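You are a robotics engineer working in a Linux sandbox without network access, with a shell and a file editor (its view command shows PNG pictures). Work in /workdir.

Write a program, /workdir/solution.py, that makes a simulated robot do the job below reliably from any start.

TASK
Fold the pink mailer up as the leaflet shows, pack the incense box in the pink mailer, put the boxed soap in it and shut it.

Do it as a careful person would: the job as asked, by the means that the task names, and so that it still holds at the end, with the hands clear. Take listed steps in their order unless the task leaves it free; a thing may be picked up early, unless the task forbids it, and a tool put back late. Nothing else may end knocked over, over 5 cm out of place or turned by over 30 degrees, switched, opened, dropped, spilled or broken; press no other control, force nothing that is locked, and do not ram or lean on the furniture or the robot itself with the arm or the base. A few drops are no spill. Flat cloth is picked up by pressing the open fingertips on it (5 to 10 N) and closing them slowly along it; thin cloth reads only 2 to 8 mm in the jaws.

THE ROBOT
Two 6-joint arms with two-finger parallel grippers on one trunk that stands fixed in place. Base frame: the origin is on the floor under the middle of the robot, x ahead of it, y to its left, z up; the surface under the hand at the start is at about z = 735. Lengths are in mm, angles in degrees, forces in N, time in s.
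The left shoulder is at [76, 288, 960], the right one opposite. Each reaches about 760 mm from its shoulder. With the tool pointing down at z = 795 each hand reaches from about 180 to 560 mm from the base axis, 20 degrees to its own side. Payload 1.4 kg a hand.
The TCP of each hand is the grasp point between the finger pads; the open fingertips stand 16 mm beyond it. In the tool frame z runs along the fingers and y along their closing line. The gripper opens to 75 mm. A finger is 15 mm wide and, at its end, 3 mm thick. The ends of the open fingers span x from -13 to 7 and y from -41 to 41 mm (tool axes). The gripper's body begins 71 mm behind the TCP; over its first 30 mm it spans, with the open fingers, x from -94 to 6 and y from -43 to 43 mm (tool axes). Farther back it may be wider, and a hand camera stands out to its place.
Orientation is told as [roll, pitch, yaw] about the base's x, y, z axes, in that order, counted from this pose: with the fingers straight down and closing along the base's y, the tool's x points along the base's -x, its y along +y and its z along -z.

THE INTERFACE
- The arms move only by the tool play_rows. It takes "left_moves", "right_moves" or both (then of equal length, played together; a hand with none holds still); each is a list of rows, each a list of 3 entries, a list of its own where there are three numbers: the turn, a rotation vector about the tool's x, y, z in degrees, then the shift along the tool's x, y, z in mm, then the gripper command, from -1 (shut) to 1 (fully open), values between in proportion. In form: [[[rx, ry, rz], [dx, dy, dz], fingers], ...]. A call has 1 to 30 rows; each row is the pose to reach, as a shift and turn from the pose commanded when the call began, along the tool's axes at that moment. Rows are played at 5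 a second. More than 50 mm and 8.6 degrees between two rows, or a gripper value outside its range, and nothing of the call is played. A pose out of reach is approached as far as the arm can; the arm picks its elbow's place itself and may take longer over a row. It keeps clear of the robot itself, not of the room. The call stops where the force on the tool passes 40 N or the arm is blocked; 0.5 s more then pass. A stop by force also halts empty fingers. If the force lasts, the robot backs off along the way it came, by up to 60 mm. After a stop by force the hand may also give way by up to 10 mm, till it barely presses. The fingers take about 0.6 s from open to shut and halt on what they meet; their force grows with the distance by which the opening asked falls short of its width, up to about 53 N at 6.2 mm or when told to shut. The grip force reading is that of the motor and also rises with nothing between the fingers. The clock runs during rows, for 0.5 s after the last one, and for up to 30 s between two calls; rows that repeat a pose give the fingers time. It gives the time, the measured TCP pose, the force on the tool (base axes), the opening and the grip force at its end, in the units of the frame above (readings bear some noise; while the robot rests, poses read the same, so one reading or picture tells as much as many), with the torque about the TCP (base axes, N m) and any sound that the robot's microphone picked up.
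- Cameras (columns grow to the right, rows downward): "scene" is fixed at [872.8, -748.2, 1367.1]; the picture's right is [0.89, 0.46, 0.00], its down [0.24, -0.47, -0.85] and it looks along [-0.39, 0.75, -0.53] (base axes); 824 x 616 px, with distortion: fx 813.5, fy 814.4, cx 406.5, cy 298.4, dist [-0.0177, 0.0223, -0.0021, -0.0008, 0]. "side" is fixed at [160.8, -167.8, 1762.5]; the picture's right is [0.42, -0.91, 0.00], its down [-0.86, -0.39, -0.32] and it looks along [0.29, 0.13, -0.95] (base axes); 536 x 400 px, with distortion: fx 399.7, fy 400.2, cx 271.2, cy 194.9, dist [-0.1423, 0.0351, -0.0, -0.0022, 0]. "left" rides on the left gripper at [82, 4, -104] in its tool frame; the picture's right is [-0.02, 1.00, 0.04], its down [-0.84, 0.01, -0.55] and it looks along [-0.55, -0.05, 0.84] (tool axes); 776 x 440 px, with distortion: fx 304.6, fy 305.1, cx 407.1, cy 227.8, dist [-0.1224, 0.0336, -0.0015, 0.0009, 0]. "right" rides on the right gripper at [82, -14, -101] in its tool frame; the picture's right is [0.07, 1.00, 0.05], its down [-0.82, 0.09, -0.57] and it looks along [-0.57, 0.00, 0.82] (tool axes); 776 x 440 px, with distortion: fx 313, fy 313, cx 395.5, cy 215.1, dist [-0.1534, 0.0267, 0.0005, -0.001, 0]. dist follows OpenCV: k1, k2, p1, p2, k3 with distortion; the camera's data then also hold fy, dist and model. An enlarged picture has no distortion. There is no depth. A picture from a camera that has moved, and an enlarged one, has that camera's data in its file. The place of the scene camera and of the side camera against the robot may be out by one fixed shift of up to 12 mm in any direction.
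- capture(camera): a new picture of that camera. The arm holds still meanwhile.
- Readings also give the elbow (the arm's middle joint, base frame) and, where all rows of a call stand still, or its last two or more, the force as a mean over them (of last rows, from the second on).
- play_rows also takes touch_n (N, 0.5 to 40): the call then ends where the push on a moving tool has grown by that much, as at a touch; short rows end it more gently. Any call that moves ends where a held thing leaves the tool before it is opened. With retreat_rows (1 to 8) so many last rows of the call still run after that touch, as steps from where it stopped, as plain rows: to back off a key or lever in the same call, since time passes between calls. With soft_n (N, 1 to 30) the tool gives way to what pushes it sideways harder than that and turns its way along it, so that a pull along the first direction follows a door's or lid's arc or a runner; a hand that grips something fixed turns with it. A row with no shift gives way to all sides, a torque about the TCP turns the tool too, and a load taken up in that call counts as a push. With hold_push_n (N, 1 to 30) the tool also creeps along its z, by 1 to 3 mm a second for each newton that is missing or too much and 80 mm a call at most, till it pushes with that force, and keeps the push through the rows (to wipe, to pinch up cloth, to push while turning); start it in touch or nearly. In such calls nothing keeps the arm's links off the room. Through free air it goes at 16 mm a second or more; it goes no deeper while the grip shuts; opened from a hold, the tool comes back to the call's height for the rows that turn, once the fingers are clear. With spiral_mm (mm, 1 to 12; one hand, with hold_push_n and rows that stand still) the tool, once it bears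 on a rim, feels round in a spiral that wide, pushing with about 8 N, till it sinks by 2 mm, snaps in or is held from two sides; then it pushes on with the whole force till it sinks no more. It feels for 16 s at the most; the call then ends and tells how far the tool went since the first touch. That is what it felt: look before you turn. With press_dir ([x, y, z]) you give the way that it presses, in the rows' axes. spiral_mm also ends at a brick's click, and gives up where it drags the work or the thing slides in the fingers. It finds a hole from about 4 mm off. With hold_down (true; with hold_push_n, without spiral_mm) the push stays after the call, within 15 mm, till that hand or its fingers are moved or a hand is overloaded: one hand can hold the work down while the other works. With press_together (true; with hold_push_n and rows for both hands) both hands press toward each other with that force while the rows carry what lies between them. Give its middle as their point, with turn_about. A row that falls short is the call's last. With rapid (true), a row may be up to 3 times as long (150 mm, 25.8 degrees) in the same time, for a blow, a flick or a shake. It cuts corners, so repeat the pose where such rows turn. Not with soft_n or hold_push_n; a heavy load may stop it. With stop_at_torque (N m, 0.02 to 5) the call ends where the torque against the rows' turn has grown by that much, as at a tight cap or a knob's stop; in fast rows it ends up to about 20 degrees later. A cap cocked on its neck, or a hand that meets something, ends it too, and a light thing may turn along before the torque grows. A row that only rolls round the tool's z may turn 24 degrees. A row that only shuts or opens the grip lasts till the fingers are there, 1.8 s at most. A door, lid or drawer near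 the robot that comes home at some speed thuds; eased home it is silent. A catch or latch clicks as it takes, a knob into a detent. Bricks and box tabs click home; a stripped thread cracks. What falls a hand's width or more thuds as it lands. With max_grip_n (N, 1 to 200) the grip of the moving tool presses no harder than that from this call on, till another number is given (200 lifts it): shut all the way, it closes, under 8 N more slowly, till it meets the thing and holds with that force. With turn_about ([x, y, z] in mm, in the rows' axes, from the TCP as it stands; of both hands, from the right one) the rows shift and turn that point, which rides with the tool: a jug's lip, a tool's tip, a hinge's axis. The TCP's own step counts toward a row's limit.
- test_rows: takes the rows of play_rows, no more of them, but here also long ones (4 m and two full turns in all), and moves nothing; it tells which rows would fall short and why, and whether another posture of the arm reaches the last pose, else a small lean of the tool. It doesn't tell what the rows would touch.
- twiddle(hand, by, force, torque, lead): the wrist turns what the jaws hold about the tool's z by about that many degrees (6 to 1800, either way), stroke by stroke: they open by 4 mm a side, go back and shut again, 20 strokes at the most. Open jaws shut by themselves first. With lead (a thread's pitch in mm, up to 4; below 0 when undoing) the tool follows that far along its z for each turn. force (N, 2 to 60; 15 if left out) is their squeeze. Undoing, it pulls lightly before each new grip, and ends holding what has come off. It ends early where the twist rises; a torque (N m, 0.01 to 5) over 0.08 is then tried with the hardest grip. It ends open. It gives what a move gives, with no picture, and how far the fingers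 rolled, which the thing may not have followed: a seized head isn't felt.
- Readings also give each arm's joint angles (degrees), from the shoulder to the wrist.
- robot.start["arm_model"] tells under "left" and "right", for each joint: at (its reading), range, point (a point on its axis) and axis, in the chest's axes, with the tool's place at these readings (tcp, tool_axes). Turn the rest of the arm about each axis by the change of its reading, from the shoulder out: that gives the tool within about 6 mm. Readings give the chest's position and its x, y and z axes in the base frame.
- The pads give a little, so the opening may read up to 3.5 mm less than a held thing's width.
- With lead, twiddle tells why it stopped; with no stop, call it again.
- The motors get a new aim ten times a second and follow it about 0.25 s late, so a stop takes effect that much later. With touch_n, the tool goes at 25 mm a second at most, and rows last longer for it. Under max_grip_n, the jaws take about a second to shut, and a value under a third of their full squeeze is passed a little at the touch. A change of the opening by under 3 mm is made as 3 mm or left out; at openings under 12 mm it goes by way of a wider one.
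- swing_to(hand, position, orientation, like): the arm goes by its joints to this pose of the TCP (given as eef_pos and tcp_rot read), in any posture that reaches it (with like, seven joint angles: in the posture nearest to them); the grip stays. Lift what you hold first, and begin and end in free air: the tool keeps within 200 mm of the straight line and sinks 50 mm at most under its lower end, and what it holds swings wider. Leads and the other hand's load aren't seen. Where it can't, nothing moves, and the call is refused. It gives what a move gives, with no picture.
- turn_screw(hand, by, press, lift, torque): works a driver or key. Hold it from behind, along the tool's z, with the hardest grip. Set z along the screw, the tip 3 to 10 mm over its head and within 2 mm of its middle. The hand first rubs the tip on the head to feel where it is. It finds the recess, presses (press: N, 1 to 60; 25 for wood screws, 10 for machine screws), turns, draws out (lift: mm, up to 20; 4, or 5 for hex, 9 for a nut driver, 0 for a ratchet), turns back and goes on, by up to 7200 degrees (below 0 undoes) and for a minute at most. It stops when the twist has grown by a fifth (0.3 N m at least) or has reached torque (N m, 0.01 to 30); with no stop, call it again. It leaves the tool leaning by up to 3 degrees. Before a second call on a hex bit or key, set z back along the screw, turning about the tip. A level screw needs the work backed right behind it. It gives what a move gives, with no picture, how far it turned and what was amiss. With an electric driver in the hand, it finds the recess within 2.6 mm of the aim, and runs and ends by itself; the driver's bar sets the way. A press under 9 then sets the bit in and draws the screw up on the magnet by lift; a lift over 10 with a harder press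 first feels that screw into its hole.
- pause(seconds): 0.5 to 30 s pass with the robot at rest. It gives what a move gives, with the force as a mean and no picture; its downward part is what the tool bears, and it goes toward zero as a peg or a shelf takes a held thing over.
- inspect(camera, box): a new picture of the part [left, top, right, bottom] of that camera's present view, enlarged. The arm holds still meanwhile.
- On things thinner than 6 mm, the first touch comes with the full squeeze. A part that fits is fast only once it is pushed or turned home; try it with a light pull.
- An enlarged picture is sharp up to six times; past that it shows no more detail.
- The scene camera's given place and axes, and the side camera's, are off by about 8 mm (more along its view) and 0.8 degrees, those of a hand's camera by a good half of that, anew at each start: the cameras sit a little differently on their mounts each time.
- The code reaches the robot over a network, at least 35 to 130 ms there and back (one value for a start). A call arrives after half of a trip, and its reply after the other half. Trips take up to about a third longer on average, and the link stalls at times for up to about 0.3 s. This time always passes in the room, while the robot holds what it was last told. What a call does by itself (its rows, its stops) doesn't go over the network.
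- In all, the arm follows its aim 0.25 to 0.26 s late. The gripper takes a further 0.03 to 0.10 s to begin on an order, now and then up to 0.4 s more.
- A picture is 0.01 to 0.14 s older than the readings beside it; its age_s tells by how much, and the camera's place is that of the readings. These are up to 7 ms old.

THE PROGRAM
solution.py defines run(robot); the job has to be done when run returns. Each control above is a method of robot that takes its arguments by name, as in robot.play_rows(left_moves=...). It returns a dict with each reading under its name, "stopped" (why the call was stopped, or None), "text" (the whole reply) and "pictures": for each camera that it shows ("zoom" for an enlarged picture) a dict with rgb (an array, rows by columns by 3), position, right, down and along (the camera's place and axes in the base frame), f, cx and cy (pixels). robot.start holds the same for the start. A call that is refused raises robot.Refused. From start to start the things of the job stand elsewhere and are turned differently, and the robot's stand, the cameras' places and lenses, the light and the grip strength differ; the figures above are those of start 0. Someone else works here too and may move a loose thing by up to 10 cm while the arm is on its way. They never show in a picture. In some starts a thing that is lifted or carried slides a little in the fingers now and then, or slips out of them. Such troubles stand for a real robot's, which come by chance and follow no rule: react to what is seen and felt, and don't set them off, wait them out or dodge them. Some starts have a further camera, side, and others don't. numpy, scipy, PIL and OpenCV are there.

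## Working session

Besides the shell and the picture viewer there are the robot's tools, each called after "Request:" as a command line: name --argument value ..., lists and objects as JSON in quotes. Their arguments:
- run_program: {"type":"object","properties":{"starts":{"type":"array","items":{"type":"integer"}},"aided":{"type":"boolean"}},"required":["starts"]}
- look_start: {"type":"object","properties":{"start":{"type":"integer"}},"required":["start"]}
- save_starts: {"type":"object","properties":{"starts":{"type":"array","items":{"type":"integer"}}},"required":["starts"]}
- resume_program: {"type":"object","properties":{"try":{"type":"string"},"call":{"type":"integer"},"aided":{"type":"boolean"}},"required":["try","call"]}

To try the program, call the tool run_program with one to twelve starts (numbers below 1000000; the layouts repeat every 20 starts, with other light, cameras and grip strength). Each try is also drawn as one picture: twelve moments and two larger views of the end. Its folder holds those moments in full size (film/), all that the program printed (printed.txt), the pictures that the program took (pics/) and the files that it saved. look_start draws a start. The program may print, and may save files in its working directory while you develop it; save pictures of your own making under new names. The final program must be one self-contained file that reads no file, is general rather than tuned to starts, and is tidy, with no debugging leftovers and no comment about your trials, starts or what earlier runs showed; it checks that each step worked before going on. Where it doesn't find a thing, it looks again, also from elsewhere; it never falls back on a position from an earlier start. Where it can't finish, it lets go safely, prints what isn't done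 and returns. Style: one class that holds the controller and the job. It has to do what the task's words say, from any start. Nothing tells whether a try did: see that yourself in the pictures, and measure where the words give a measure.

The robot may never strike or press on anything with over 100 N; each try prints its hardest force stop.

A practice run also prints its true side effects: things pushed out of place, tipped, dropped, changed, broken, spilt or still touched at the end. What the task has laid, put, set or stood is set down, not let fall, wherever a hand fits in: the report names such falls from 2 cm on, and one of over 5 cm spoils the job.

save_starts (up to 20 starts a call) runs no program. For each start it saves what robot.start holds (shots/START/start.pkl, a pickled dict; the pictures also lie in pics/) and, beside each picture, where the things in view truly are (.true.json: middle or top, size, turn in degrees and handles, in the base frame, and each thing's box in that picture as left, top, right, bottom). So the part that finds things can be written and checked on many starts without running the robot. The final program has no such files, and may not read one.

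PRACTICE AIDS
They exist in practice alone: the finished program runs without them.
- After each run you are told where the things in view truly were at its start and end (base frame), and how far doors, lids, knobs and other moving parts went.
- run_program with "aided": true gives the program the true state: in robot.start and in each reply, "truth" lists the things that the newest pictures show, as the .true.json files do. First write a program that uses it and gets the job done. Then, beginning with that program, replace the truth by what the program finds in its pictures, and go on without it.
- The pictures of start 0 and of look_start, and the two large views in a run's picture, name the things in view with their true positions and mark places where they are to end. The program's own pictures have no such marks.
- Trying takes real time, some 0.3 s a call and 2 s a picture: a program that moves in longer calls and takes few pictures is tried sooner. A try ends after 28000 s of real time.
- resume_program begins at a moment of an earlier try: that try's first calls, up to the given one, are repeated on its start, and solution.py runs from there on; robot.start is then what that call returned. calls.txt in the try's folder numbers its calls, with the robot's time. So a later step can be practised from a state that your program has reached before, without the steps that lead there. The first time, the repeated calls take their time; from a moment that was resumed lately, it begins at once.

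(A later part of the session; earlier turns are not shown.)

```bash
cd /workdir && sed -n 420,620p dev/p4_job.py
```

```text
        for way in [(91, 20, 16, 2, 40, 64), (91, 46, 15, 2, 32, 66)]:
            self.go(hand, self.under_side(hand, *way), 7)
            self.tell(str(way[:3]))
        for way in [(0, 26, 99), (15, 22, 96), (35, 18, 95), (55, 10, 95)]:
            self.go(hand, self.astride(hand, *way), 4, 10)
            self.tell("d%d" % way[0])
        self.go(hand, deep(78, 16, 38), 3)
        self.settle(hand, within=3)
        self.tell("low")
        self.clicks = 0
        self.go(hand, [deep(*way) for way in [(81, 17, 28), (85, 18, 19), (89, 18, 10), (90, 18, 0)] for _ in range(3)], 3, 30)
        self.tell("squeezed")
        for force in (0, 12, 22):
            self.go(hand, [deep(88, 15, opening, force) for opening in (0, 12, 12, 12, 0, 0)], 3)
            self.tell("eased")
            if self.clicks >= 2:
                break
        self.folds.update({f"{hand} {name}": 90 for name in ("outer", "top", "inner", "front ear", "back ear")})
        self.go(hand, [deep(89, 18, 30)] * 2)
        self.tell("opened")

    def leave_side(self, hand):
        self.go(hand, [self.at_side(hand, 12, 32)] * 3 + [self.at_side(hand, 85, 32, v=-12)], grip=200)
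        self.stand_by(hand)

    def fold_sides(self):
        self.straighten_lid("right")
        self.stand_by("right")
        self.lift_side("right")
        self.need("right outer wall", 80)
        self.lock_side("right")
        self.need("right inner wall", 75)
        self.go("right", self.at_side("right", 11, 30), 6)
        self.settle("right", within=2)
        self.go("right", [self.at_side("right", 9, 0)] * 5, 4, 30)
        self.leave_side("left")
        self.survey(hands=["left"])
        self.mark("one")
        self.stand_by("left")
        self.lift_side("left")
        self.need("left outer wall", 80)
        self.lock_side("left")
        self.need("left inner wall", 75)
        for hand in HANDS:
            self.leave_side(hand)
        self.folds.update(front=89, back=89)
        self.survey({"lid": (-4, 20)})

    # ------------------------------------------------------------ packing

    def turn_mailer(self, hand, goal):
        self.rise(OTHER[hand])
        self.park(OTHER[hand])
        rest = self.folds["front"]
        self.take_front(hand, (25, 0))
        self.slide_mailer(hand, goal)
        self.leave_front(hand, rest)
        self.survey({"lid": (-4, 20)})

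    def put_in(self, name, v, lean):
        """Lays an item across the floor with its middle at v; the mailer is turned so that the wrist clears the lid."""
        def spot(z, opening=0.0):
            return self.at(hand, (6, np.interp(z, (40, 90), (v, -20)), z), 90, (0, lean), opening)

        hand = "left" if self.places[name][1, 3] > 0 else "right"
        self.turn_mailer(hand, on_table(415, 0, -90 - SIDE[hand] * 40))
        self.park(*HANDS)
        hand = self.pick(name)
        self.rise(hand, 20)
        way = [stop(hand_pose((300, -SIDE[hand] * y, z), SIDE[hand] * 85)) for y, z in [(260, 25), (140, 90)]]
        self.go(hand, way + [self.at(hand, (90, -25, 90), 90), spot(90)], 18)
        self.settle(hand, within=2)
        self.go(hand, spot(35), 10)
        self.settle(hand, within=1)
        self.go(hand, spot(9), 4)
        self.snap("down")
        opening = ITEMS[name].size[1] + 5
        self.go(hand, [spot(10, opening)] * 3 + [spot(40, opening)], 10, 200)
        return hand

    def pack_incense(self):
        """Lays the incense box in and pushes it to the back wall, where the hand doesn't fit."""
        hand = self.put_in("incense box", 4, -4)
        self.go(hand, [self.at(hand, (6, -24, z), 90) for z in (40, 40, 40, 11)], 10)
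        self.go(hand, self.at(hand, (6, 16, 11), 90, (10, -18), 0, (0, 0.5, 0)), 4)
        self.snap("pushed")
        self.go(hand, [self.at(hand, (6, 5, 14), 90, (10, -15)), self.at(hand, (6, -20, 90), 90)])
        self.go(hand, [self.at(hand, (6, -20, 90), 90)] * 3)
        self.see_item(hand, "incense box")
        self.go(hand, self.at(hand, (100, -45, 100), 70))
        self.survey({"lid": (-4, 20)})

    def pack_soap(self):
        hand = self.put_in("boxed soap", -12, 0)
        self.rise(hand, 90)
        self.go(hand, [self.at(hand, (6, -20, 90), 90)] * 3)
        self.see_item(hand, "boxed soap")
        self.see_item(hand, "incense box")
        self.go(hand, self.at(hand, (100, -45, 100), 70))
        self.survey({"lid": (-4, 20)})
        self.turn_mailer(hand, on_table(415, 0, -90))

    # ------------------------------------------------------------ shutting

    def fold_wing(self, hand):
        def tip(angle, push=0.0, gap=3.0):
            folds = dict(back=self.folds["back"], lid=self.folds["lid"] + 2 * push * cos(angle), wing=angle)
            return self.on_panel(hand, "wing", folds, (124, 176, -gap), -90, (38, np.interp(angle, (30, 100), (0, -17))),
                                 0, (0, 0, push))

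        name = f"{hand} wing"
        self.take_front(OTHER[hand], lean=(36, 0))
        for far in (148, 154, 160):
            self.sweep(hand, tip, name, far, 2.2)
            self.survey({"lid": (-4, 20), name: (0, 110)}, hands=[hand])
            if self.folds[name] > 80:
                return self.leave_front(OTHER[hand], 89)
        raise Unfinished(f"the {name} does not stay folded")

    def fold_wings(self):
        for hand in HANDS:
            self.survey({"lid": (-4, 20)})
            self.fold_wing(hand)

    def at_tuck(self, lid, tuck, opening=0.0, out=0.0, push=(0, 0, 0)):
        """A stop of the right hand astride the tuck flap."""
        point = self.on_panel("right", "tuck", dict(back=90), (48 + out, 262 + 0.8 * out, CARD / 2), 90, (50, 0), opening)
        upright, folded = (self.mailer @ panel_pose("tuck", dict(back=90, lid=k * lid, tuck=k * tuck)) for k in (0, 1))
        return stop(folded @ inverse(upright) @ point.pose, opening, self.mailer[:3, :3] @ push)

    def fold_tuck(self):
        """Twists the tuck flap forward while the left hand backs the mailer."""
        def behind(gap, push=0.0):
            return self.at("left", (3, 67 + gap, 38), 0, (65, 7), 0, (0, -push, 0))

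        lid = self.folds["lid"]
        way = [self.at("left", (190, 60, 110), 0, (35, 0)), self.at("left", (130, 95, 50), 0, (65, 7)), behind(25), behind(12)]
        self.move(30, 200, left=way, right=[self.at_tuck(lid, 0, 40, 90), self.at_tuck(lid, 0, 40, 45)])
        self.settle(*HANDS, within=1.5)
        self.move(10, 40, left=behind(0), right=[self.at_tuck(lid, 0, 40)] + [self.at_tuck(lid, 0)] * 5)
        self.tell("pinched")
        self.move(5, left=behind(0, 0.5), right=[self.at_tuck(lid - 3, a - lid, push=(0, 1.2, -2)) for a in (25, 50, 90)])
        self.robot.pause(seconds=4)
        self.tell("twisted")
        self.move(8, left=behind(0), right=[self.at_tuck(lid + 2, 46, opening) for opening in (0, 30, 30, 30)])
        self.move(left=way[::-1], right=self.at_tuck(lid + 2, 46, 30, 70))
        self.folds["tuck"] = 45

    def over_hinge(self, lid, press=0.0, brace=0.0, gap=0.0):
        """A stop of the left hand with one finger behind the back wall and the other on the lid."""
        pose = panel_pose("lid", dict(back=90, lid=lid))
        front = carry(pose, (0, 182, -4 - gap))
        _, run, drop = (0, 62 + gap, 54 + gap / 2) - front
        return self.at("left", front, 90, (50, -np.degrees(np.arctan2(drop, run))), min(OPENING, np.hypot(run, drop)),
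                       press * pose[:3, 2] - (0, brace, 0), 1)

    def on_tuck(self, lid, tuck, push=0.0, drag=0.0, gap=2.5):
        return self.on_panel("right", "tuck", dict(back=90, lid=lid, tuck=tuck), (4, 276, -gap), 80, (25, -24), 0, (0, drag, push))

    def lower_lid(self):
        lid, tuck = self.folds["lid"], self.folds["tuck"]
        self.go("right", [self.at("right", (100, -60, 235), 80, (40, -35)), self.on_tuck(lid, tuck, gap=25)], 25, 200)
        self.settle("right", within=1.5)
        for way in [(lid, tuck), (15, tuck + 5, 1.3), (24, tuck + 18, 2.3), (37, tuck + 22, 2.3), (50, tuck + 24, 2.3)]:
            self.go("right", self.on_tuck(*way), 5)
            self.tell(str(way))

    def tuck_in(self):
        self.go("left", [self.at("left", (150, 60, 150), 70, (45, 20), 75), self.over_hinge(50, gap=30), self.over_hinge(50, gap=8)], 25, 200)
        self.settle("left", within=1)
        self.go("left", [self.over_hinge(50, 0.5)] * 3, 4)
        self.tell("over")
        for tuck in (85, 100):
            self.move(4, right=self.on_tuck(50, tuck, 3.6), left=self.over_hinge(50, 0.5, 1.3))
            self.tell("t%d" % tuck)
        self.settle(*HANDS, within=1, rounds=2)
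        self.tell("settled")
        for lid in (53, 60, 67):
            self.move(3, right=self.on_tuck(lid, 112, 3.6, 0.5), left=self.over_hinge(lid, 1.5, 1.3))
            self.settle(*HANDS, within=1, rounds=2)
            self.snap("l%d" % lid, ("right",))

    def shut_lid(self):
        self.turn_mailer("left", on_table(420, 0, -71))
        self.mark("turned")
        self.fold_tuck()
        self.survey({"lid": (-4, 24), "tuck": (0, 70)})
        self.lower_lid()
        self.tuck_in()
        self.move(3, right=self.on_tuck(67, 100, gap=6), left=self.over_hinge(72, 4))
        self.go("right", [self.on_tuck(67, 100, gap=18), self.at("right", (150, -90, 95), 40, (26, -20))], 15)
        self.folds.update(lid=72, tuck=100)
        self.look(["right"], {"lid": (54, 90), "tuck": (50, 116)})
        self.go("left", [self.over_hinge(*way) for way in [(80, 4), (88, 5), (90, 10)]], 3)
        self.robot.pause(seconds=4)
        self.rise("left", 150)
        self.folds.update(lid=90, tuck=90)
        self.survey({"lid": (44, 94)})
```

```bash
cd /workdir && cat dev/p3_ctrl.py
```

```text
# ---------------------------------------------------------------- the job

def hand_pose(position, yaw=0.0, lean=(0.0, 0.0)):
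    """Fingers down at a position, the gripper's nose towards yaw, its body leaning by (x, y)."""
    forward, aside, _ = np.array([*lean, 0]) @ turn((0, 0, yaw))
    return frame(position, turn((0, 0, yaw)) @ turn((-aside, 0, 0)) @ turn((0, forward, 0)) @ DOWN)


def stop(pose, opening=None, push=(0, 0, 0), offset=0.0):
    """A point of a hand's way: pose, opening, and the force to press with, offset along the jaws."""
    return SimpleNamespace(pose=pose, opening=opening, push=np.array(push, float), offset=offset)


class Interrupted(Exception):
    """A move ended early."""


class Unfinished(Exception):
    """A step did not work, even when tried again."""


class Packer:
    """Controls the two arms and does the job."""

    def __init__(self, robot):
        self.robot = robot
        self.reading = robot.start
        self.chest = frame(robot.start["chest position"])
        self.levelling = np.array([0.0, -0.75, 0.0])
        self.arms = {hand: self.new_arm(hand) for hand in HANDS}
        self.fixed = {name: frame((0, 0, -735)) @ told_pose(picture)
                      for name, picture in robot.start["pictures"].items() if name not in HANDS}
        self.lenses = dict(robot.start["pictures"])
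        self.mailer, self.folds, self.clicks = None, dict.fromkeys(PANELS, 0.0), 0
        self.places, self.pinch = {}, None
        for hand in HANDS:
            self.adopt_reading(hand)

    # ------------------------------------------------------------ where the arms are

    def new_arm(self, hand):
        told = self.reading["arm_model"][hand]
        model = SimpleNamespace(tool=frame(told["tcp"], Rotation.from_matrix(np.transpose(told["tool_axes"])).as_matrix()),
                                **{key: np.array(told[key], float)[JOINTS] for key in ("at", "range", "point", "axis")})
        camera = inverse(self.read_tcp(hand) @ FINGER_END) @ told_pose(self.reading["pictures"][hand])
        return SimpleNamespace(model=model, camera=camera, offsets=np.zeros(6), give=GIVE, mount=np.zeros(3),
                               trim=np.zeros(6), effort=np.zeros(6), way=np.zeros(6), opening=OPENING)

    def read_tcp(self, hand):
        axes = Rotation.from_euler("xyz", self.reading[hand + "_tcp_rot"], degrees=True).as_matrix()
        return frame(self.reading[hand + "_eef_pos"], axes @ DOWN)

    def read_angles(self, hand):
        """The joints' angles, sharpened by the finer position reading, less the first joint's play."""
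        arm = self.arms[hand]
        angles = np.array(self.reading[hand + "_joint angles"])[JOINTS]
        tool, directions, points = chain(arm.model, angles)
        miss = difference(inverse(self.chest) @ self.read_tcp(hand), tool)[:3]
        angles += np.linalg.lstsq(jacobian(tool[:3, 3], directions, points)[:3], miss, rcond=None)[0]
        angles[0] -= 0.13 * arm.way[0]
        return angles

    def true_chain(self, hand, angles):
        """The hand's true pose in the table frame at these angles, and its Jacobian."""
        arm = self.arms[hand]
        sag = arm.give * weight_torques(*chain(arm.model, angles))
        tool, directions, points = chain(arm.model, angles + arm.offsets + sag)
        level = (frame(arm.mount + (0, 0, self.levelling[2] - 735)) @ about(np.array([400, 0, 735]), [*self.levelling[:2], 0])
                 @ self.chest)
        pose = level @ tool @ FINGER_END
        return pose, jacobian(pose[:3, 3], directions @ level[:3, :3].T, carry(level, points))

    def where(self, hand):
        return self.true_chain(hand, self.read_angles(hand))[0]

    def angles_for(self, hand, pose, angles):
        """Joint angles for a pose; at a joint's end the hand's turn gives way before its place."""
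        low, high = self.arms[hand].model.range.T + [[2, 2, 16, 3, 3, 2], [-2, -2, -2, -3, -3, -2]]
        weights = np.array([1, 1, 1, 0.4, 0.4, 0.4])
        angles = np.clip(angles, low, high)
        for _ in range(25):
            reached, slope = self.true_chain(hand, angles)
            miss, free = difference(pose, reached) * weights, np.ones(6)
            for _ in range(3):
                usable = slope * weights[:, None] * free
                step = np.linalg.solve(usable.T @ usable + 1e-3 * np.eye(6), usable.T @ miss)
                free[((angles <= low) & (step < 0)) | ((angles >= high) & (step > 0))] = 0
            angles = np.clip(angles + step / max(1, np.abs(step).max() / 10), low, high)
            if np.abs(step).max() < 0.05:
                break
        return angles, slope

    def adopt_reading(self, hand):
        """Takes the hand's present pose for its goal."""
        arm = self.arms[hand]
        arm.angles = self.read_angles(hand)
        arm.command = self.command_for(hand, stop(self.where(hand), arm.opening))

    # ------------------------------------------------------------ moving

    def command_for(self, hand, point):
        """The TCP command that brings the soft, sticky arm to a point of its way."""
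        arm = self.arms[hand]
        angles, slope = self.angles_for(hand, point.pose, arm.angles)
        arm.way = np.clip(arm.way + (angles - arm.angles) / 0.1, -1, 1)
        arm.angles, arm.goal, arm.opening, arm.push, arm.offset = angles, point.pose, point.opening, point.push, point.offset
        arm.effort = arm.effort * point.push.any()
        torque = np.cross(point.offset * point.pose[:3, 1], point.push)
        strain = (np.degrees(point.push @ slope[:3]) + torque @ slope[3:]) / 1000 / STIFFNESS
        lag = FRICTION_LAG + [0.13, 0, 0, 0, 0, 0]
        arm.aim = np.clip(angles + arm.trim + arm.effort + lag * arm.way + strain, *(arm.model.range.T + [[0.5], [-0.5]]))
        return self.chest @ chain(arm.model, arm.aim)[0]

    def move(self, speed=30.0, grip=None, **ways):
        """Takes the hands through their stops together, at most speed mm a row; grip limits the squeeze."""
        ways = {hand: way if isinstance(way, list) else [way] for hand, way in ways.items()}
        commands = {hand: [] for hand in ways}
        for k in range(max(map(len, ways.values()))):
            legs = {}
            for hand, way in ways.items():
                arm, end = self.arms[hand], way[min(k, len(way) - 1)]
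                legs[hand] = (stop(arm.goal, arm.opening, arm.push), end, difference(end.pose, arm.goal))
            count = 1 + int(max(max(np.linalg.norm(step[:3]) / speed, np.linalg.norm(step[3:]) / min(7, speed),
                                    (np.linalg.norm(end.push) - np.linalg.norm(begin.push)) / 3)
                                for begin, end, step in legs.values()))
            for hand, (begin, end, step) in legs.items():
                opening = begin.opening if end.opening is None else end.opening
                for t in np.arange(1, count + 1) / count:
                    point = stop(nudged(begin.pose, t * step), begin.opening + t * (opening - begin.opening),
                                 begin.push + t * (end.push - begin.push), end.offset)
                    commands[hand].append((self.command_for(hand, point), point.opening))
        self.play(commands, {"max_grip_n": grip} if grip else {})

    def play(self, commands, options):
        """Plays TCP commands as rows."""
        queue, last = [], {hand: self.arms[hand].command for hand in commands}
        for entries in zip(*commands.values()):
            steps = {hand: difference(pose, last[hand]) for hand, (pose, _) in zip(commands, entries)}
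            count = 1 + int(max(max(np.linalg.norm(s[:3]) / 48, np.linalg.norm(s[3:]) / 8) for s in steps.values()))
            for t in np.arange(1, count + 1) / count:
                queue.append({hand: (nudged(last[hand], t * steps[hand]), opening)
                              for hand, (_, opening) in zip(commands, entries)})
            last = {hand: pose for hand, (pose, _) in queue[-1].items()}
        while queue:
            rows = {hand + "_moves": [] for hand in commands}
            for hand in commands:
                back = inverse(self.arms[hand].command)
                for entry in queue[:20]:
                    self.arms[hand].command, opening = entry[hand]
                    step = back @ self.arms[hand].command
                    rows[hand + "_moves"].append([turn_vector(step).tolist(), step[:3, 3].tolist(),
                                                  float(np.clip(2 * opening / OPENING - 1, -1, 1))])
            self.reading = self.robot.play_rows(**rows, **options)
            self.clicks += (self.reading.get("heard") or "").count("click")
            why = self.reading["stopped"] or ""
            if "left the tool" in why:
                done = int(re.search(r"row (\d+)", why)[1])
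                self.resume(queue[done - 1])
                del queue[:done]
            elif why or any("out of reach" in key for key in self.reading):
                for hand in HANDS:
                    self.adopt_reading(hand)
                self.anchor()
                raise Interrupted
            else:
                del queue[:20]

    def go(self, hand, way, speed=30.0, grip=None):
        self.move(speed, grip, **{hand: way})

    def width(self, hand):
        return self.reading[hand + "_grip_width"]

    def jaws(self, hand, opening, grip=200):
        """Works the jaws where the hand stands, and waits till they have stopped."""
        arm, before = self.arms[hand], np.inf
        for _ in range(12):
            self.go(hand, [stop(arm.goal, opening, arm.push, arm.offset)] * 2, grip=grip)
            if min(abs(self.width(hand) - before), abs(self.width(hand) - opening)) < 0.4:
                break
            before = self.width(hand)

    def settle(self, *hands, within=0.6, rounds=4):
        """Trims the commands till the hands stand at their goals; a pushing hand's trim lasts as long as its push."""
        for _ in range(rounds):
            ways = {}
            for hand in hands:
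                arm = self.arms[hand]
                if np.linalg.norm(difference(arm.goal, self.where(hand))[:3]) > within:
                    short = np.clip(arm.angles - self.read_angles(hand), -2.5, 2.5)
                    short[np.abs(short) < 0.04] = 0
                    if arm.push.any():
                        arm.effort = np.clip(arm.effort + 0.9 * short, -MOST_EFFORT, MOST_EFFORT)
                    else:
                        arm.trim = np.clip(arm.trim + 0.9 * short, -MOST_TRIM, MOST_TRIM)
                    arm.way = np.where(short, np.sign(short), arm.way)
                    ways[hand] = [stop(arm.goal, None, arm.push, arm.offset)] * 2
            if not ways:
                break
            self.move(**ways)

    def parking(self, hand):
        return hand_pose((300, -SIDE[hand] * 330, 200))

    def anchor(self):
        """Gives the measured poses as absolute commands, since a stop replaces the commands by unknown ones."""
        for _ in range(4):
            stopped = False
            for hand, arm in self.arms.items():
                arm.command = self.chest @ chain(arm.model, self.read_angles(hand) + arm.trim)[0]
                angles = Rotation.from_matrix(arm.command[:3, :3] @ DOWN).as_euler("xyz", degrees=True)
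                with suppress(self.robot.Refused):
                    self.reading = self.robot.swing_to(hand=hand, position=arm.command[:3, 3].tolist(),
                                                       orientation=angles.tolist())
                    stopped = stopped or self.reading["stopped"]
            if not stopped:
                break

    def resume(self, row):
        """After a stop in this row, brings both hands' commands back to where they were."""
        wanted = {**{hand: (arm.command, arm.opening) for hand, arm in self.arms.items()}, **row}
        self.anchor()
        steps = {hand: difference(self.arms[hand].command, pose) for hand, (pose, _) in wanted.items()}
        self.play({hand: [(nudged(pose, t * steps[hand]), opening) for t in (0.8, 0.6, 0.4, 0.2, 0)]
                   for hand, (pose, opening) in wanted.items()}, {})

    def park(self, *hands):
        self.move(45, **{hand: stop(self.parking(hand)) for hand in hands})

    # ------------------------------------------------------------ calibration on the flat blank

    def capture(self, camera):
        return self.robot.capture(camera=camera)["pictures"][camera]

    def camera_pose(self, camera):
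        return self.where(camera) @ self.arms[camera].camera if camera in HANDS else self.fixed[camera]

    def zoom(self, camera, points):
        """An enlarged picture of some points from a fixed camera, and the turn of its view."""
        lens = self.lenses[camera]
        size = np.array(lens["rgb"].shape[1::-1])
        pixels = project(lens, self.fixed[camera], points)
        half = size * np.clip(np.max(np.ptp(pixels, axis=0) / size), 0.17, 0.98) / 2
        middle = np.clip((pixels.min(0) + pixels.max(0)) / 2, half, size - half)
        box = [int(v) for v in np.r_[middle - half, middle + half]]
        picture = self.robot.inspect(camera=camera, box=box)["pictures"]["zoom"]
        return picture, self.fixed[camera] @ inverse(told_pose(lens)) @ told_pose(picture)

    def find_blank(self):
        """The flat blank's rough place, from every camera that shows it."""
        found = []
        for camera, picture in self.lenses.items():
            pose = self.camera_pose(camera)
            score, place = search_blank(picture, pose)
            found.append((score, place))
        self.mailer = max(found, key=lambda f: f[0])[1]

    def blank_view(self, hand):
        """The hand camera's pose in the blank's frame, with the joint angles and the picture."""
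        picture, camera = self.capture(hand), self.camera_pose(hand)
        seen, agreeing = fit_flat_blank(picture, inverse(self.mailer) @ camera)
        if agreeing < 200:
            seen, agreeing = max((seen, agreeing), fit_flat_blank(picture, inverse(search_blank(picture, camera)[1]) @ camera),
                                 key=lambda fit: fit[1])
        return SimpleNamespace(hand=hand, angles=self.read_angles(hand), camera=seen, good=agreeing > 130, picture=picture,
                               agreeing=agreeing)

    def calibrate(self):
        """Finds the joints' errors, the cameras' places and the table from views of the flat blank."""
        views, apexes = [], {}
        x, y = np.clip(self.mailer[:2, 3], (330, -50), (370, 50))
        for hand in HANDS:
            s = SIDE[hand]
            for dx, out, z, yaw, lean in [(-20, 70, 150, 0, (0, 0)), (20, 120, 70, -40, (-15, 0)),
                                          (-70, 20, 60, -10, (0, 30)), (40, -20, 70, 30, (-25, 20)),
                                          (0, 60, 60, 60, (5, 0)), (30, 150, 80, 100, (0, 25)),
                                          (-60, 90, 60, 50, (-25, 0))]:
                self.go(hand, stop(hand_pose((x + dx, y - s * out, z), s * yaw, (lean[0], -s * lean[1]))), 45)
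                self.settle(hand, within=0, rounds=1)
                views.append(self.blank_view(hand))
            self.go(hand, [stop(frame((0, 0, 80)) @ self.arms[hand].goal), stop(self.parking(hand))], 45)
            light = np.mean([view.picture["rgb"].sum(2) for view in views if view.hand == hand], 0).astype(np.float32)
            guesses = project(self.lenses[hand], FINGER_END @ self.arms[hand].camera, APEXES)
            apexes[hand] = [find_apex(light, guess) for guess in guesses]
        self.note("views", [view.agreeing for view in views], apexes)
        self.fit_arms([view for view in views if view.good], apexes)
        outline = carry(self.mailer, edge_points(BLANK_EDGES, 20)[0] * 1.2)
        for camera, pose in self.fixed.items():
            picture, view = self.zoom(camera, outline)
            seen, agreeing = fit_flat_blank(picture, inverse(search_blank(picture, view)[1]) @ view, (15, 8, 5, 3, 3))
            self.fixed[camera] = self.mailer @ seen @ inverse(view) @ pose
            self.note(camera, agreeing, difference(self.fixed[camera], pose))

    def fit_arms(self, views, apexes):
        cameras = {hand: self.arms[hand].camera for hand in HANDS}

        def misses(x):
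            self.levelling, self.mailer = x[:3], on_table(*x[3:6])
            result = []
            for hand, part in zip(HANDS, x[6:].reshape(2, 21)):
                arm = self.arms[hand]
                arm.offsets, arm.give, arm.camera = part[:6], part[6:12], nudged(cameras[hand], part[12:18])
                arm.mount = part[18:] + (4.1 * arm.offsets[3], 0, 0)
                pixels = project(self.lenses[hand], FINGER_END @ arm.camera, APEXES)
                result += [(pixel - apex) / 0.4 for pixel, apex in zip(pixels, apexes[hand]) if apex is not None]
            for view in views:
                seen = self.mailer @ view.camera @ inverse(self.arms[view.hand].camera)
                result.append(difference(seen, self.true_chain(view.hand, view.angles)[0]) / np.repeat([0.45, 0.12], 3))
            return np.concatenate(result)

        start = np.r_[self.levelling, self.mailer[:2, 3], heading(self.mailer), np.tile(np.r_[[0] * 6, GIVE, [0] * 9], 2)]
        spread = np.r_[0.3, 0.5, 10, 50, 50, 10,
                       np.tile(np.repeat([0.5, 2.5, 0.06, 0.25, 4.5, 0.5, 3.0], 3), 2)]
        best = solve(misses, start, spread, 30.0, rounds=2)
        best = solve(misses, best, spread, 2.5, rounds=2, centre=start)
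        self.note("calibration", np.sqrt(np.mean(misses(best) ** 2)), best.round(2).tolist())
```

```bash
cd /workdir && cat dev/p1_geom.py dev/p2_vision.py
```

```text
"""Folds the pink mailer, packs the incense box and the soap, and shuts the lid.

Lengths are in mm, angles in degrees. The table frame is the base frame, levelled, with z = 0
on the table top. The mailer's frame has its origin under the middle of its floor, u to its
right and v towards the lid. A hand's pose is a 4 x 4 matrix at the ends of its fingers.
"""
import re
from contextlib import suppress
from types import SimpleNamespace

import cv2
import numpy as np
from scipy.ndimage import gaussian_filter1d
from scipy.spatial.transform import Rotation

HANDS = ("left", "right")
SIDE = {"left": -1, "right": 1}
OTHER = {"left": "right", "right": "left"}


# ---------------------------------------------------------------- rigid motions

def turn(vector):
    """The rotation matrix of a rotation vector."""
    return cv2.Rodrigues(np.radians(np.asarray(vector, float)))[0]


def turn_vector(matrix):
    return Rotation.from_matrix(matrix[:3, :3]).as_rotvec(degrees=True)


def frame(position=(0, 0, 0), axes=np.eye(3)):
    pose = np.eye(4)
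    pose[:3, :3], pose[:3, 3] = axes, position
    return pose


def about(point, vector):
    """The motion that turns by a rotation vector about a point."""
    axes = turn(vector)
    return frame(point - axes @ point, axes)


def on_table(x, y, yaw):
    return frame((x, y, 0), turn((0, 0, yaw)))


def heading(pose):
    return np.degrees(np.arctan2(pose[1, 0], pose[0, 0]))


def inverse(pose):
    return frame(-pose[:3, 3] @ pose[:3, :3], pose[:3, :3].T)


def carry(pose, points):
    return np.asarray(points, float) @ pose[:3, :3].T + pose[:3, 3]


def difference(goal, pose):
    """The shift and the turn that lead from pose to goal."""
    return np.r_[goal[:3, 3] - pose[:3, 3], turn_vector(goal[:3, :3] @ pose[:3, :3].T)]


def nudged(pose, step):
    return frame(pose[:3, 3] + step[:3], turn(step[3:]) @ pose[:3, :3])


def sin(angle):
    return np.sin(np.radians(angle))


def cos(angle):
    return np.cos(np.radians(angle))


def wrapped(angle, period=360):
    return (angle + period / 2) % period - period / 2


def solve(residuals, start, spread, scale, rounds=3, centre=None):
    """Robust Gauss-Newton fit, with a prior of the given spread round centre."""
    x = np.array(start, float)
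    centre = x.copy() if centre is None else centre
    prior = np.asarray(spread, float) ** -2.0
    for _ in range(rounds):
        r = residuals(x)
        slope = np.array([(residuals(x + 0.01 * e) - r) / 0.01 for e in np.eye(len(x))]).T
        step = np.zeros(len(x))
        for width in (4, 2, 1, 1):
            weighted = slope.T / (1 + ((r + slope @ step) / (scale * width)) ** 2)
            step = -np.linalg.solve(weighted @ slope + np.diag(prior),
                                    weighted @ r + prior * (x - centre))
        x += step
    return x


# ---------------------------------------------------------------- the arms

JOINTS = [0, 1, 3, 4, 5, 6]
DOWN = np.diag([-1.0, 1.0, -1.0])
FINGER_END = frame((0, 0, 14.5))
OPENING = 75.0
FRICTION_LAG = np.array([0.19, 0.35, 0.25, 0.25, 0.25, 0.23])
STIFFNESS = np.radians([80.0, 80.0, 80.0, 10.0, 10.0, 10.0])
MOST_TRIM = np.array([0.5, 0.7, 0.8, 1.2, 1.0, 0.8])
MOST_EFFORT = np.array([1.5, 2.0, 2.0, 5.0, 5.0, 2.0])
GIVE = np.array([0.1, 0.08, 0.05, 0.3, 0.3, 0.3])


def chain(model, angles):
    """The TCP's pose in the chest's frame, with each joint's axis and a point on it."""
    axes, shift = np.eye(3), np.zeros(3)
    directions, points = np.empty((6, 3)), np.empty((6, 3))
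    for j in range(6):
        directions[j], points[j] = axes @ model.axis[j], axes @ model.point[j] + shift
        axes = axes @ turn(model.axis[j] * (angles[j] - model.at[j]))
        shift = points[j] - axes @ model.point[j]
    return frame(shift, axes) @ model.tool, directions, points


def jacobian(point, directions, points):
    """Shift of a point and turn of the tool for each degree of each joint."""
    return np.r_[np.radians(np.cross(directions, point - points)).T, directions.T]


def weight_torques(tool, directions, points):
    """A rough figure of the torque (N m) that the arm's own weight puts on each joint."""
    centres = np.array([points[0], (points[1] + points[2]) / 2, (points[2] + points[3]) / 2,
                        points[4], points[5], carry(tool, (-44, 0, -90))])
    weights = 9.81e-3 * np.array([0, 1.3, 1.0, 0.45, 0.35, 0.7])[:, None]
    moment = (np.cumsum((weights * centres)[::-1], 0) - np.cumsum(weights[::-1], 0) * points[::-1])[::-1]
    return directions[:, 1] * moment[:, 0] - directions[:, 0] * moment[:, 1]


# ---------------------------------------------------------------- the mailer

CARD = 3.0
YIELD = 20.0
BLANK_EDGES = [
    [(12, -121.7), (90, -121.7)],
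    [(92, -120), (120, -118), (145.3, -104.3), (145.3, -66)],
    [(147, -60.7), (156, -60.7)],
    [(158, -56.8), (224.5, -53.5), (224.5, -43)],
    [(224.5, -19), (224.5, 19)],
    [(224.5, 43), (224.5, 53.5), (158, 56.8)],
    [(156, 60.7), (147, 60.7)],
    [(145.3, 66), (145.3, 104.3), (120, 118), (92, 120)],
    [(90, 125.6), (100, 130), (113, 140.7), (126, 156), (136.1, 173), (136.1, 211), (83, 229.8)],
    [(77.6, 238), (77.6, 271), (75, 281), (67, 290), (56, 292.7), (0, 292.7)],
]
SLOT_EDGES = [[(84.9, v), (84.9, v + 24.5), (89.3, v + 24.5), (89.3, v), (84.9, v)] for v in (-43.5, 19)]


def along(lines, gap):
    """Points along lines that run anticlockwise round the card, with outward normals."""
    points, normals = [], []
    for line in lines:
        for a, b in zip(np.array(line[:-1], float), np.array(line[1:], float)):
            length = np.linalg.norm(b - a)
            count = max(1, int(length / gap))
            for t in (np.arange(count) + 0.5) / count:
                points.append([*(a + t * (b - a)), CARD])
                normals.append([(b[1] - a[1]) / length, (a[0] - b[0]) / length, 0])
    return np.array(points), np.array(normals)


def edge_points(lines, gap=3.0):
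    """Like along(), for the right half's edges and their mirror images."""
    return [np.r_[half, half * (-1, 1, 1)] for half in along(lines, gap)]


def panel_table():
    """For each panel: its parent, a point and the axis of its crease, and its outline when flat."""
    def both(half):
        return half + [(-u, v) for u, v in half[::-1]]

    panels = {"floor": (None, (0, 59), (-1, 0), both([(93.3, -59), (93.3, 59)])),
              "front": ("floor", (0, -59), (-1, 0), both([(90, -121.7), (90, -59)])),
              "back": ("floor", (0, 59), (1, 0), both([(90, 59), (90, 122)])),
              "lid": ("back", (0, 122), (1, 0), both([(82.3, 122), (82.3, 236.8)])),
              "tuck": ("lid", (0, 236.8), (1, 0), both([(77.6, 236.8), (77.6, 271), (75, 281), (67, 290), (56, 292.7)]))}
    ear = [(90, 61.5), (145.3, 61.5), (145.3, 104.3), (120, 118), (90, 120)]
    wing = [(82.3, 124), (90, 125.6), (100, 130), (113, 140.7), (126, 156), (136.1, 173), (136.1, 211), (82.3, 230)]
    for hand, s in SIDE.items():
        for name, parent, outline in [
                ("front ear", "front", [(u, -v) for u, v in ear[::-1]]), ("back ear", "back", ear), ("wing", "lid", wing),
                ("outer", "floor", [(93.3, -60.7), (156.2, -60.7), (156.2, 60.7), (93.3, 60.7)]),
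                ("top", hand + " outer", [(156.2, -57), (163, -57), (163, 57), (156.2, 57)]),
                ("inner", hand + " top", [(163, -56.6), (224.5, -53.5), (224.5, 53.5), (163, 56.6)])]:
            panels[f"{hand} {name}"] = (parent, (s * outline[0][0], 0), (0, -s), [(s * u, v) for u, v in outline[::s]])
    return {name: SimpleNamespace(parent=parent, point=np.array([*point, CARD / 2]), axis=np.array([*axis, 0.0]),
                                  outline=np.c_[outline, np.full(len(outline), CARD / 2)],
                                  rim=along([outline + outline[:1]], 5.0), sides=along([outline + outline[:1]], np.inf))
            for name, (parent, point, axis, outline) in panels.items()}


PANELS = panel_table()


def sided(hand, name):
    return name if name in PANELS else f"{hand} {name}"


def panel_pose(name, folds):
    """The motion that takes a panel from the flat blank to its place at these fold angles."""
    panel = PANELS[name]
    own = about(panel.point, panel.axis * folds.get(name, 0))
    return own if panel.parent is None else panel_pose(panel.parent, folds) @ own


# ---------------------------------------------------------------- pictures

def told_pose(picture):
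    """The camera's pose in the base frame, as the picture tells it."""
    u, _, v = np.linalg.svd(np.array([picture["right"], picture["down"], picture["along"]]).T)
    return frame(picture["position"], u @ v)


def project(picture, camera, points):
    """Pixels of points; what is behind or far beside the camera lands outside the picture."""
    local = (np.asarray(points, float) - camera[:3, 3]) @ camera[:3, :3]
    depth = np.maximum(local[..., 2], 1e-3)
    x, y = local[..., 0] / depth, local[..., 1] / depth
    k1, k2, p1, p2, k3 = picture.get("dist", np.zeros(5))
    r = np.minimum(x * x + y * y, 4.0)
    x, y = np.clip(x, -9, 9), np.clip(y, -9, 9)
    x, y = x * k + 2 * p1 * x * y + p2 * (r + 2 * x * x), y * k + p1 * (r + 2 * y * y) + 2 * p2 * x * y
    return np.stack([picture["f"] * x + picture["cx"], picture.get("fy", picture["f"]) * y + picture["cy"]], -1)


def in_view(picture, pixels, margin=3):
    height, width = picture["rgb"].shape[:2]
    return np.all((pixels > margin) & (pixels < [width - 1 - margin, height - 1 - margin]), -1)


def sample(image, pixels):
    """Image values on a two-dimensional array of pixels."""
    return cv2.remap(image, pixels.astype(np.float32), None, cv2.INTER_LINEAR, borderMode=cv2.BORDER_REPLICATE)


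def smoothed(picture, blur=0.6):
    return cv2.GaussianBlur(picture["rgb"].astype(np.float32), (0, 0), blur)


PINK = np.array([0.35, -1.0, 0.65], np.float32)


def plan_view(picture, camera, height, cell):
    """The picture laid on a level plane: its colours, where it is seen, and the plane's points."""
    x, y = np.meshgrid(np.arange(80, 860, cell), np.arange(-620, 620, cell), indexing="ij")
    points = np.stack([x, y, np.full(x.shape, height)], -1)
    pixels = project(picture, camera, points)
    return sample(smoothed(picture, 0.8), pixels), in_view(picture, pixels), points


def search_blank(picture, camera, cell=4.0):
    """The best place of the flat blank's outline in a picture: a score and a pose."""
    colours, seen, points = plan_view(picture, camera, CARD, cell)
    pink = cv2.GaussianBlur(np.log(colours + 12) @ PINK, (0, 0), 1.0)
    slope = np.stack(np.gradient(pink), -1)
    slope *= seen[..., None] / (np.linalg.norm(slope, axis=-1, keepdims=True) + 0.012)
    spectrum = np.fft.rfft2(cv2.GaussianBlur(slope, (0, 0), 1.0), axes=(0, 1))
    outline, normals = edge_points(BLANK_EDGES)
    best = (-1.0, None)
    for yaw in range(-180, 180, 3):
        axes = turn((0, 0, yaw))
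        cells = np.round(outline @ axes.T / cell).astype(int)
        stencil = np.zeros_like(slope)
        np.add.at(stencil, (cells[:, 0], cells[:, 1]), -(normals @ axes.T)[:, :2] / len(outline))
        match = np.fft.irfft2((spectrum * np.fft.rfft2(stencil, axes=(0, 1)).conj()).sum(-1), pink.shape)
        if match.max() > best[0]:
            x, y, _ = points.reshape(-1, 3)[match.argmax()]
            best = (match.max(), on_table(x, y, yaw))
    return best


def across_edges(picture, camera, points, normals, tangents):
    """Pixels of edge points and the outward direction across each edge in the picture."""
    pixels = project(picture, camera, points)
    across = (project(picture, camera, points + tangents) - pixels)[:, ::-1] * [1, -1]
    across /= np.linalg.norm(across, axis=1, keepdims=True) + 1e-9
    outward = np.sum(across * (project(picture, camera, points + normals) - pixels), 1)
    return pixels, across * np.sign(outward)[:, None]


def peaks(strength, steps):
    """For each row, the place and height of its highest inner peak (height 0 if it has none)."""
    k = np.argmax(strength[:, 4:-4], 1) + 4
    before, top, after = (strength[np.arange(len(k)), k + d] for d in (-1, 0, 1))
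    place = steps[k] + 0.5 * np.clip(0.5 * (before - after) / (before - 2 * top + after - 1e-9), -1, 1)
    return place, top * ((top >= before) & (top >= after))


def fit_flat_blank(picture, camera, reaches=(40, 40, 25, 15, 8, 5, 3, 3)):
    """Refines a camera's pose in the flat blank's frame; also counts the edge points that agree."""
    colours = smoothed(picture)
    pink, light = colours @ PINK, colours.sum(2)
    for reach in reaches:
        points, normals = edge_points(BLANK_EDGES + (SLOT_EDGES if reach < 5 else []))
        pixels, across = across_edges(picture, camera, points, normals, np.cross((0, 0, 1), normals))
        steps = np.arange(-reach - 2, reach + 2.1, 0.5)
        profile = sample(pink, pixels[:, None] + across[:, None] * steps[:, None])
        place, height = peaks(-2 * gaussian_filter1d(profile, 1.5, axis=1, order=1), steps)
        found = pixels + across * place[:, None]
        inside, outside = sample(light, np.array([found - 2 * across, found + 6 * across]))
        good = in_view(picture, pixels) & (height > 0.007 * inside) & (outside > 0.65 * inside)
        if good.sum() < 40:
            return camera, 0

        def misses(step):
            return np.sum((project(picture, nudged(camera, step), points[good]) - found[good]) * across[good], 1)

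        step = solve(misses, np.zeros(6), [20, 20, 20, 5, 5, 5], reach / 6, rounds=2)
        agreeing = int(np.sum(np.abs(misses(step)) < 0.7))
        camera = nudged(camera, step)
    return camera, agreeing


def panel_poses(state):
    """Every panel's pose in the table frame; the state holds x, y, yaw and the folds."""
    poses = {None: on_table(state["x"], state["y"], state["yaw"])}
    for name, panel in PANELS.items():
        poses[name] = poses[panel.parent] @ about(panel.point, panel.axis * state.get(name, 0))
    return poses


def new_view(picture, camera):
    """A picture with its edges' doubled directions, once blurred and once sharp."""
    logs = np.log(smoothed(picture, 0.8) + 30)
    down, right = np.gradient(np.dstack([logs.mean(2), 2 * logs @ PINK]), axis=(0, 1))
    tensor = np.dstack([(right ** 2 - down ** 2).sum(2), 2 * (right * down).sum(2), (right ** 2 + down ** 2).sum(2)])
    tensor = cv2.GaussianBlur(tensor, (0, 0), 0.7)
    sharp = tensor[..., :2] / (cv2.dilate(tensor[..., 2], np.ones((3, 3))) + 0.015 ** 2)[..., None]
    return SimpleNamespace(picture=picture, camera=camera, sharp=sharp, blurred=cv2.GaussianBlur(sharp, (0, 0), 1.5))


def visible_edges(view, poses):
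    """The panels' rim points that no other panel hides: places, tangents and their panels' names."""
    eye, points, tangents, names = view.camera[:3, 3], [], [], []
    for name, panel in PANELS.items():
        rim, normals = panel.rim
        points.append(carry(poses[name], rim * (1, 1, carry(inverse(poses[name]), eye)[2] > 0)))
        tangents.append(np.cross((0, 0, 1), normals) @ poses[name][:3, :3].T)
        names += [name] * len(rim)
    points, tangents, names = np.concatenate(points), np.concatenate(tangents), np.array(names)
    seen = np.ones(len(points), bool)
    for name, panel in PANELS.items():
        local, source = (carry(inverse(poses[name]), p) - (0, 0, CARD / 2) for p in (points, eye))
        beyond = np.flatnonzero(seen & (local[:, 2] * np.sign(source[2]) < -1))
        local = local[beyond]
        hits = local + (source - local) * (local[:, 2] / (local[:, 2] - source[2]))[:, None]
        places, normals = panel.sides
        seen[beyond] = np.any(hits @ normals.T > np.sum(places * normals, 1), 1)
    return points[seen], tangents[seen], names[seen]


def edge_scores(view, edges, points, tangents):
    """How well the picture's edges follow each point's tangent; points may have one leading axis."""
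    pixels = project(view.picture, view.camera, points)
    x, y = np.moveaxis(project(view.picture, view.camera, points + tangents) - pixels, -1, 0)
    found = sample(edges, pixels.reshape(-1, *pixels.shape[-2:])).reshape(pixels.shape)
    return in_view(view.picture, pixels) * ((y * y - x * x) * found[..., 0] - 2 * x * y * found[..., 1]) / (x * x + y * y + 0.05)


def best_place(views, state, reach, step, kind):
    """The state at the best of a grid of places within reach of its own."""
    offsets = np.arange(-reach, reach + step / 2, step)
    shifts = np.array([(x, y, 0) for x in offsets for y in offsets])
    seen = [[part[::1 + int(reach / 25)] for part in visible_edges(view, panel_poses(state))] for view in views]
    best = (-np.inf, state)
    for yaw in offsets[np.abs(offsets) <= 50] / 2:
        motion = about(np.array([state["x"], state["y"], 0]), (0, 0, yaw))
        scores = sum(edge_scores(view, getattr(view, kind), carry(motion, points) + shifts[:, None],
                                 tangents @ motion[:3, :3].T).sum(1) for view, (points, tangents, _) in zip(views, seen))
        if scores.max() > best[0]:
            x, y, _ = shifts[scores.argmax()]
            best = (scores.max(), dict(state, x=state["x"] + x, y=state["y"] + y, yaw=state["yaw"] + yaw))
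    return best[1]


def agreement(views, state, kind="sharp"):
    """The edge scores of all that should be seen of the mailer."""
    poses = panel_poses(state)
    return np.concatenate([edge_scores(view, getattr(view, kind), *visible_edges(view, poses)[:2]) for view in views])


def fits(views, state):
    scores = agreement(views, state)
    return scores.sum() > 0.17 * np.count_nonzero(scores)


def best_fold(views, state, name, angles, kind):
    return max(({**state, name: angle} for angle in angles), key=lambda trial: agreement(views, trial, kind).sum())


def fit_mailer(views, state, spans, reach):
    """The state that agrees best with the views: its place within reach, each named fold within its span."""
    state = best_place(views, state, reach, 3 if reach < 50 else 5, "blurred")
    for name, (low, high) in spans.items():
        state = best_fold(views, state, name, np.arange(low, high + 1, 2.0), "blurred")
    for reach in (3, 1.2):
        state = best_place(views, state, reach, reach / 3, "sharp")
        for name in spans:
            state = best_fold(views, state, name, state[name] + np.linspace(-reach, reach, 7), "sharp")
    return state


ITEM_GRIP = 10.0
ITEMS = {"incense box": SimpleNamespace(size=np.array([120.0, 36, 18]), tint=np.array([0.3, 0.4, -0.7], np.float32)),
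         "boxed soap": SimpleNamespace(size=np.array([72.0, 46, 20]), tint=np.array([-0.8, 1, -0.2], np.float32))}


def find_item(picture, camera, item, cell=2.0):
    """An item's pose on the table, from the most tinted patch that has its size; None if there is none."""
    def filtered(image, operation, width):
        return cv2.morphologyEx(image, operation, cv2.getStructuringElement(cv2.MORPH_ELLIPSE, (int(width / cell) | 1,) * 2))

    colours, seen, points = plan_view(picture, camera, item.size[2] / 2, cell)
    tint = np.log(colours + 10) @ item.tint
    tint = filtered(np.where(seen, tint, tint.min()), cv2.MORPH_CLOSE, 8)
    ground = filtered(tint, cv2.MORPH_OPEN, 90)
    contrast = filtered(tint, cv2.MORPH_OPEN, 22) - ground
    for _ in range(4):
        peak = np.unravel_index(cv2.GaussianBlur(contrast, (0, 0), 2).argmax(), contrast.shape)
        if contrast[peak] < 0.08:
            break
        labels = cv2.connectedComponents(filtered(np.uint8(tint > ground[peak] + contrast[peak] / 2), cv2.MORPH_OPEN, 10))[1]
        patch = labels == labels[peak]
        (x, y), sides, yaw = cv2.minAreaRect(points[patch][:, :2].astype(np.float32))
        excess = np.sort(sides)[::-1] - item.size[:2]
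        if np.all((excess > -9) & (excess < 20)) and seen[cv2.dilate(np.uint8(patch), np.ones((5, 5))) > 0].all():
            return on_table(x, y, yaw + 90 * (sides[1] > sides[0]))
        contrast[patch] = 0
    return None


APEXES = np.array([[6.2, -38.8, 13.9], [6.2, 38.8, 13.9]])


def find_apex(light, guess):
    """The pixel of a dark fingertip's end near a guess, or None."""
    zoom, half = 4, 32
    patch = cv2.resize(cv2.getRectSubPix(light, (2 * half, 2 * half), tuple(map(float, guess))),
                       None, fx=zoom, fy=zoom, interpolation=cv2.INTER_CUBIC)
    dark, level = np.percentile(patch[-8 * zoom:], 6), np.percentile(patch, 60)
    for _ in range(2):
        _, labels = cv2.connectedComponents((patch < (dark + level) / 2).astype(np.uint8))
        foot = labels[-1][labels[-1] > 0]
        if not len(foot):
            return None
        rows, columns = np.nonzero(labels == np.bincount(foot).argmax())
        top, middle = rows.min(), columns[rows < rows.min() + 3 * zoom].mean()
        if top < 4 * zoom:
            return None
        level = patch[top - 3 * zoom, int(middle)]
    return guess + np.array([middle + 0.5, top]) / zoom - half
```

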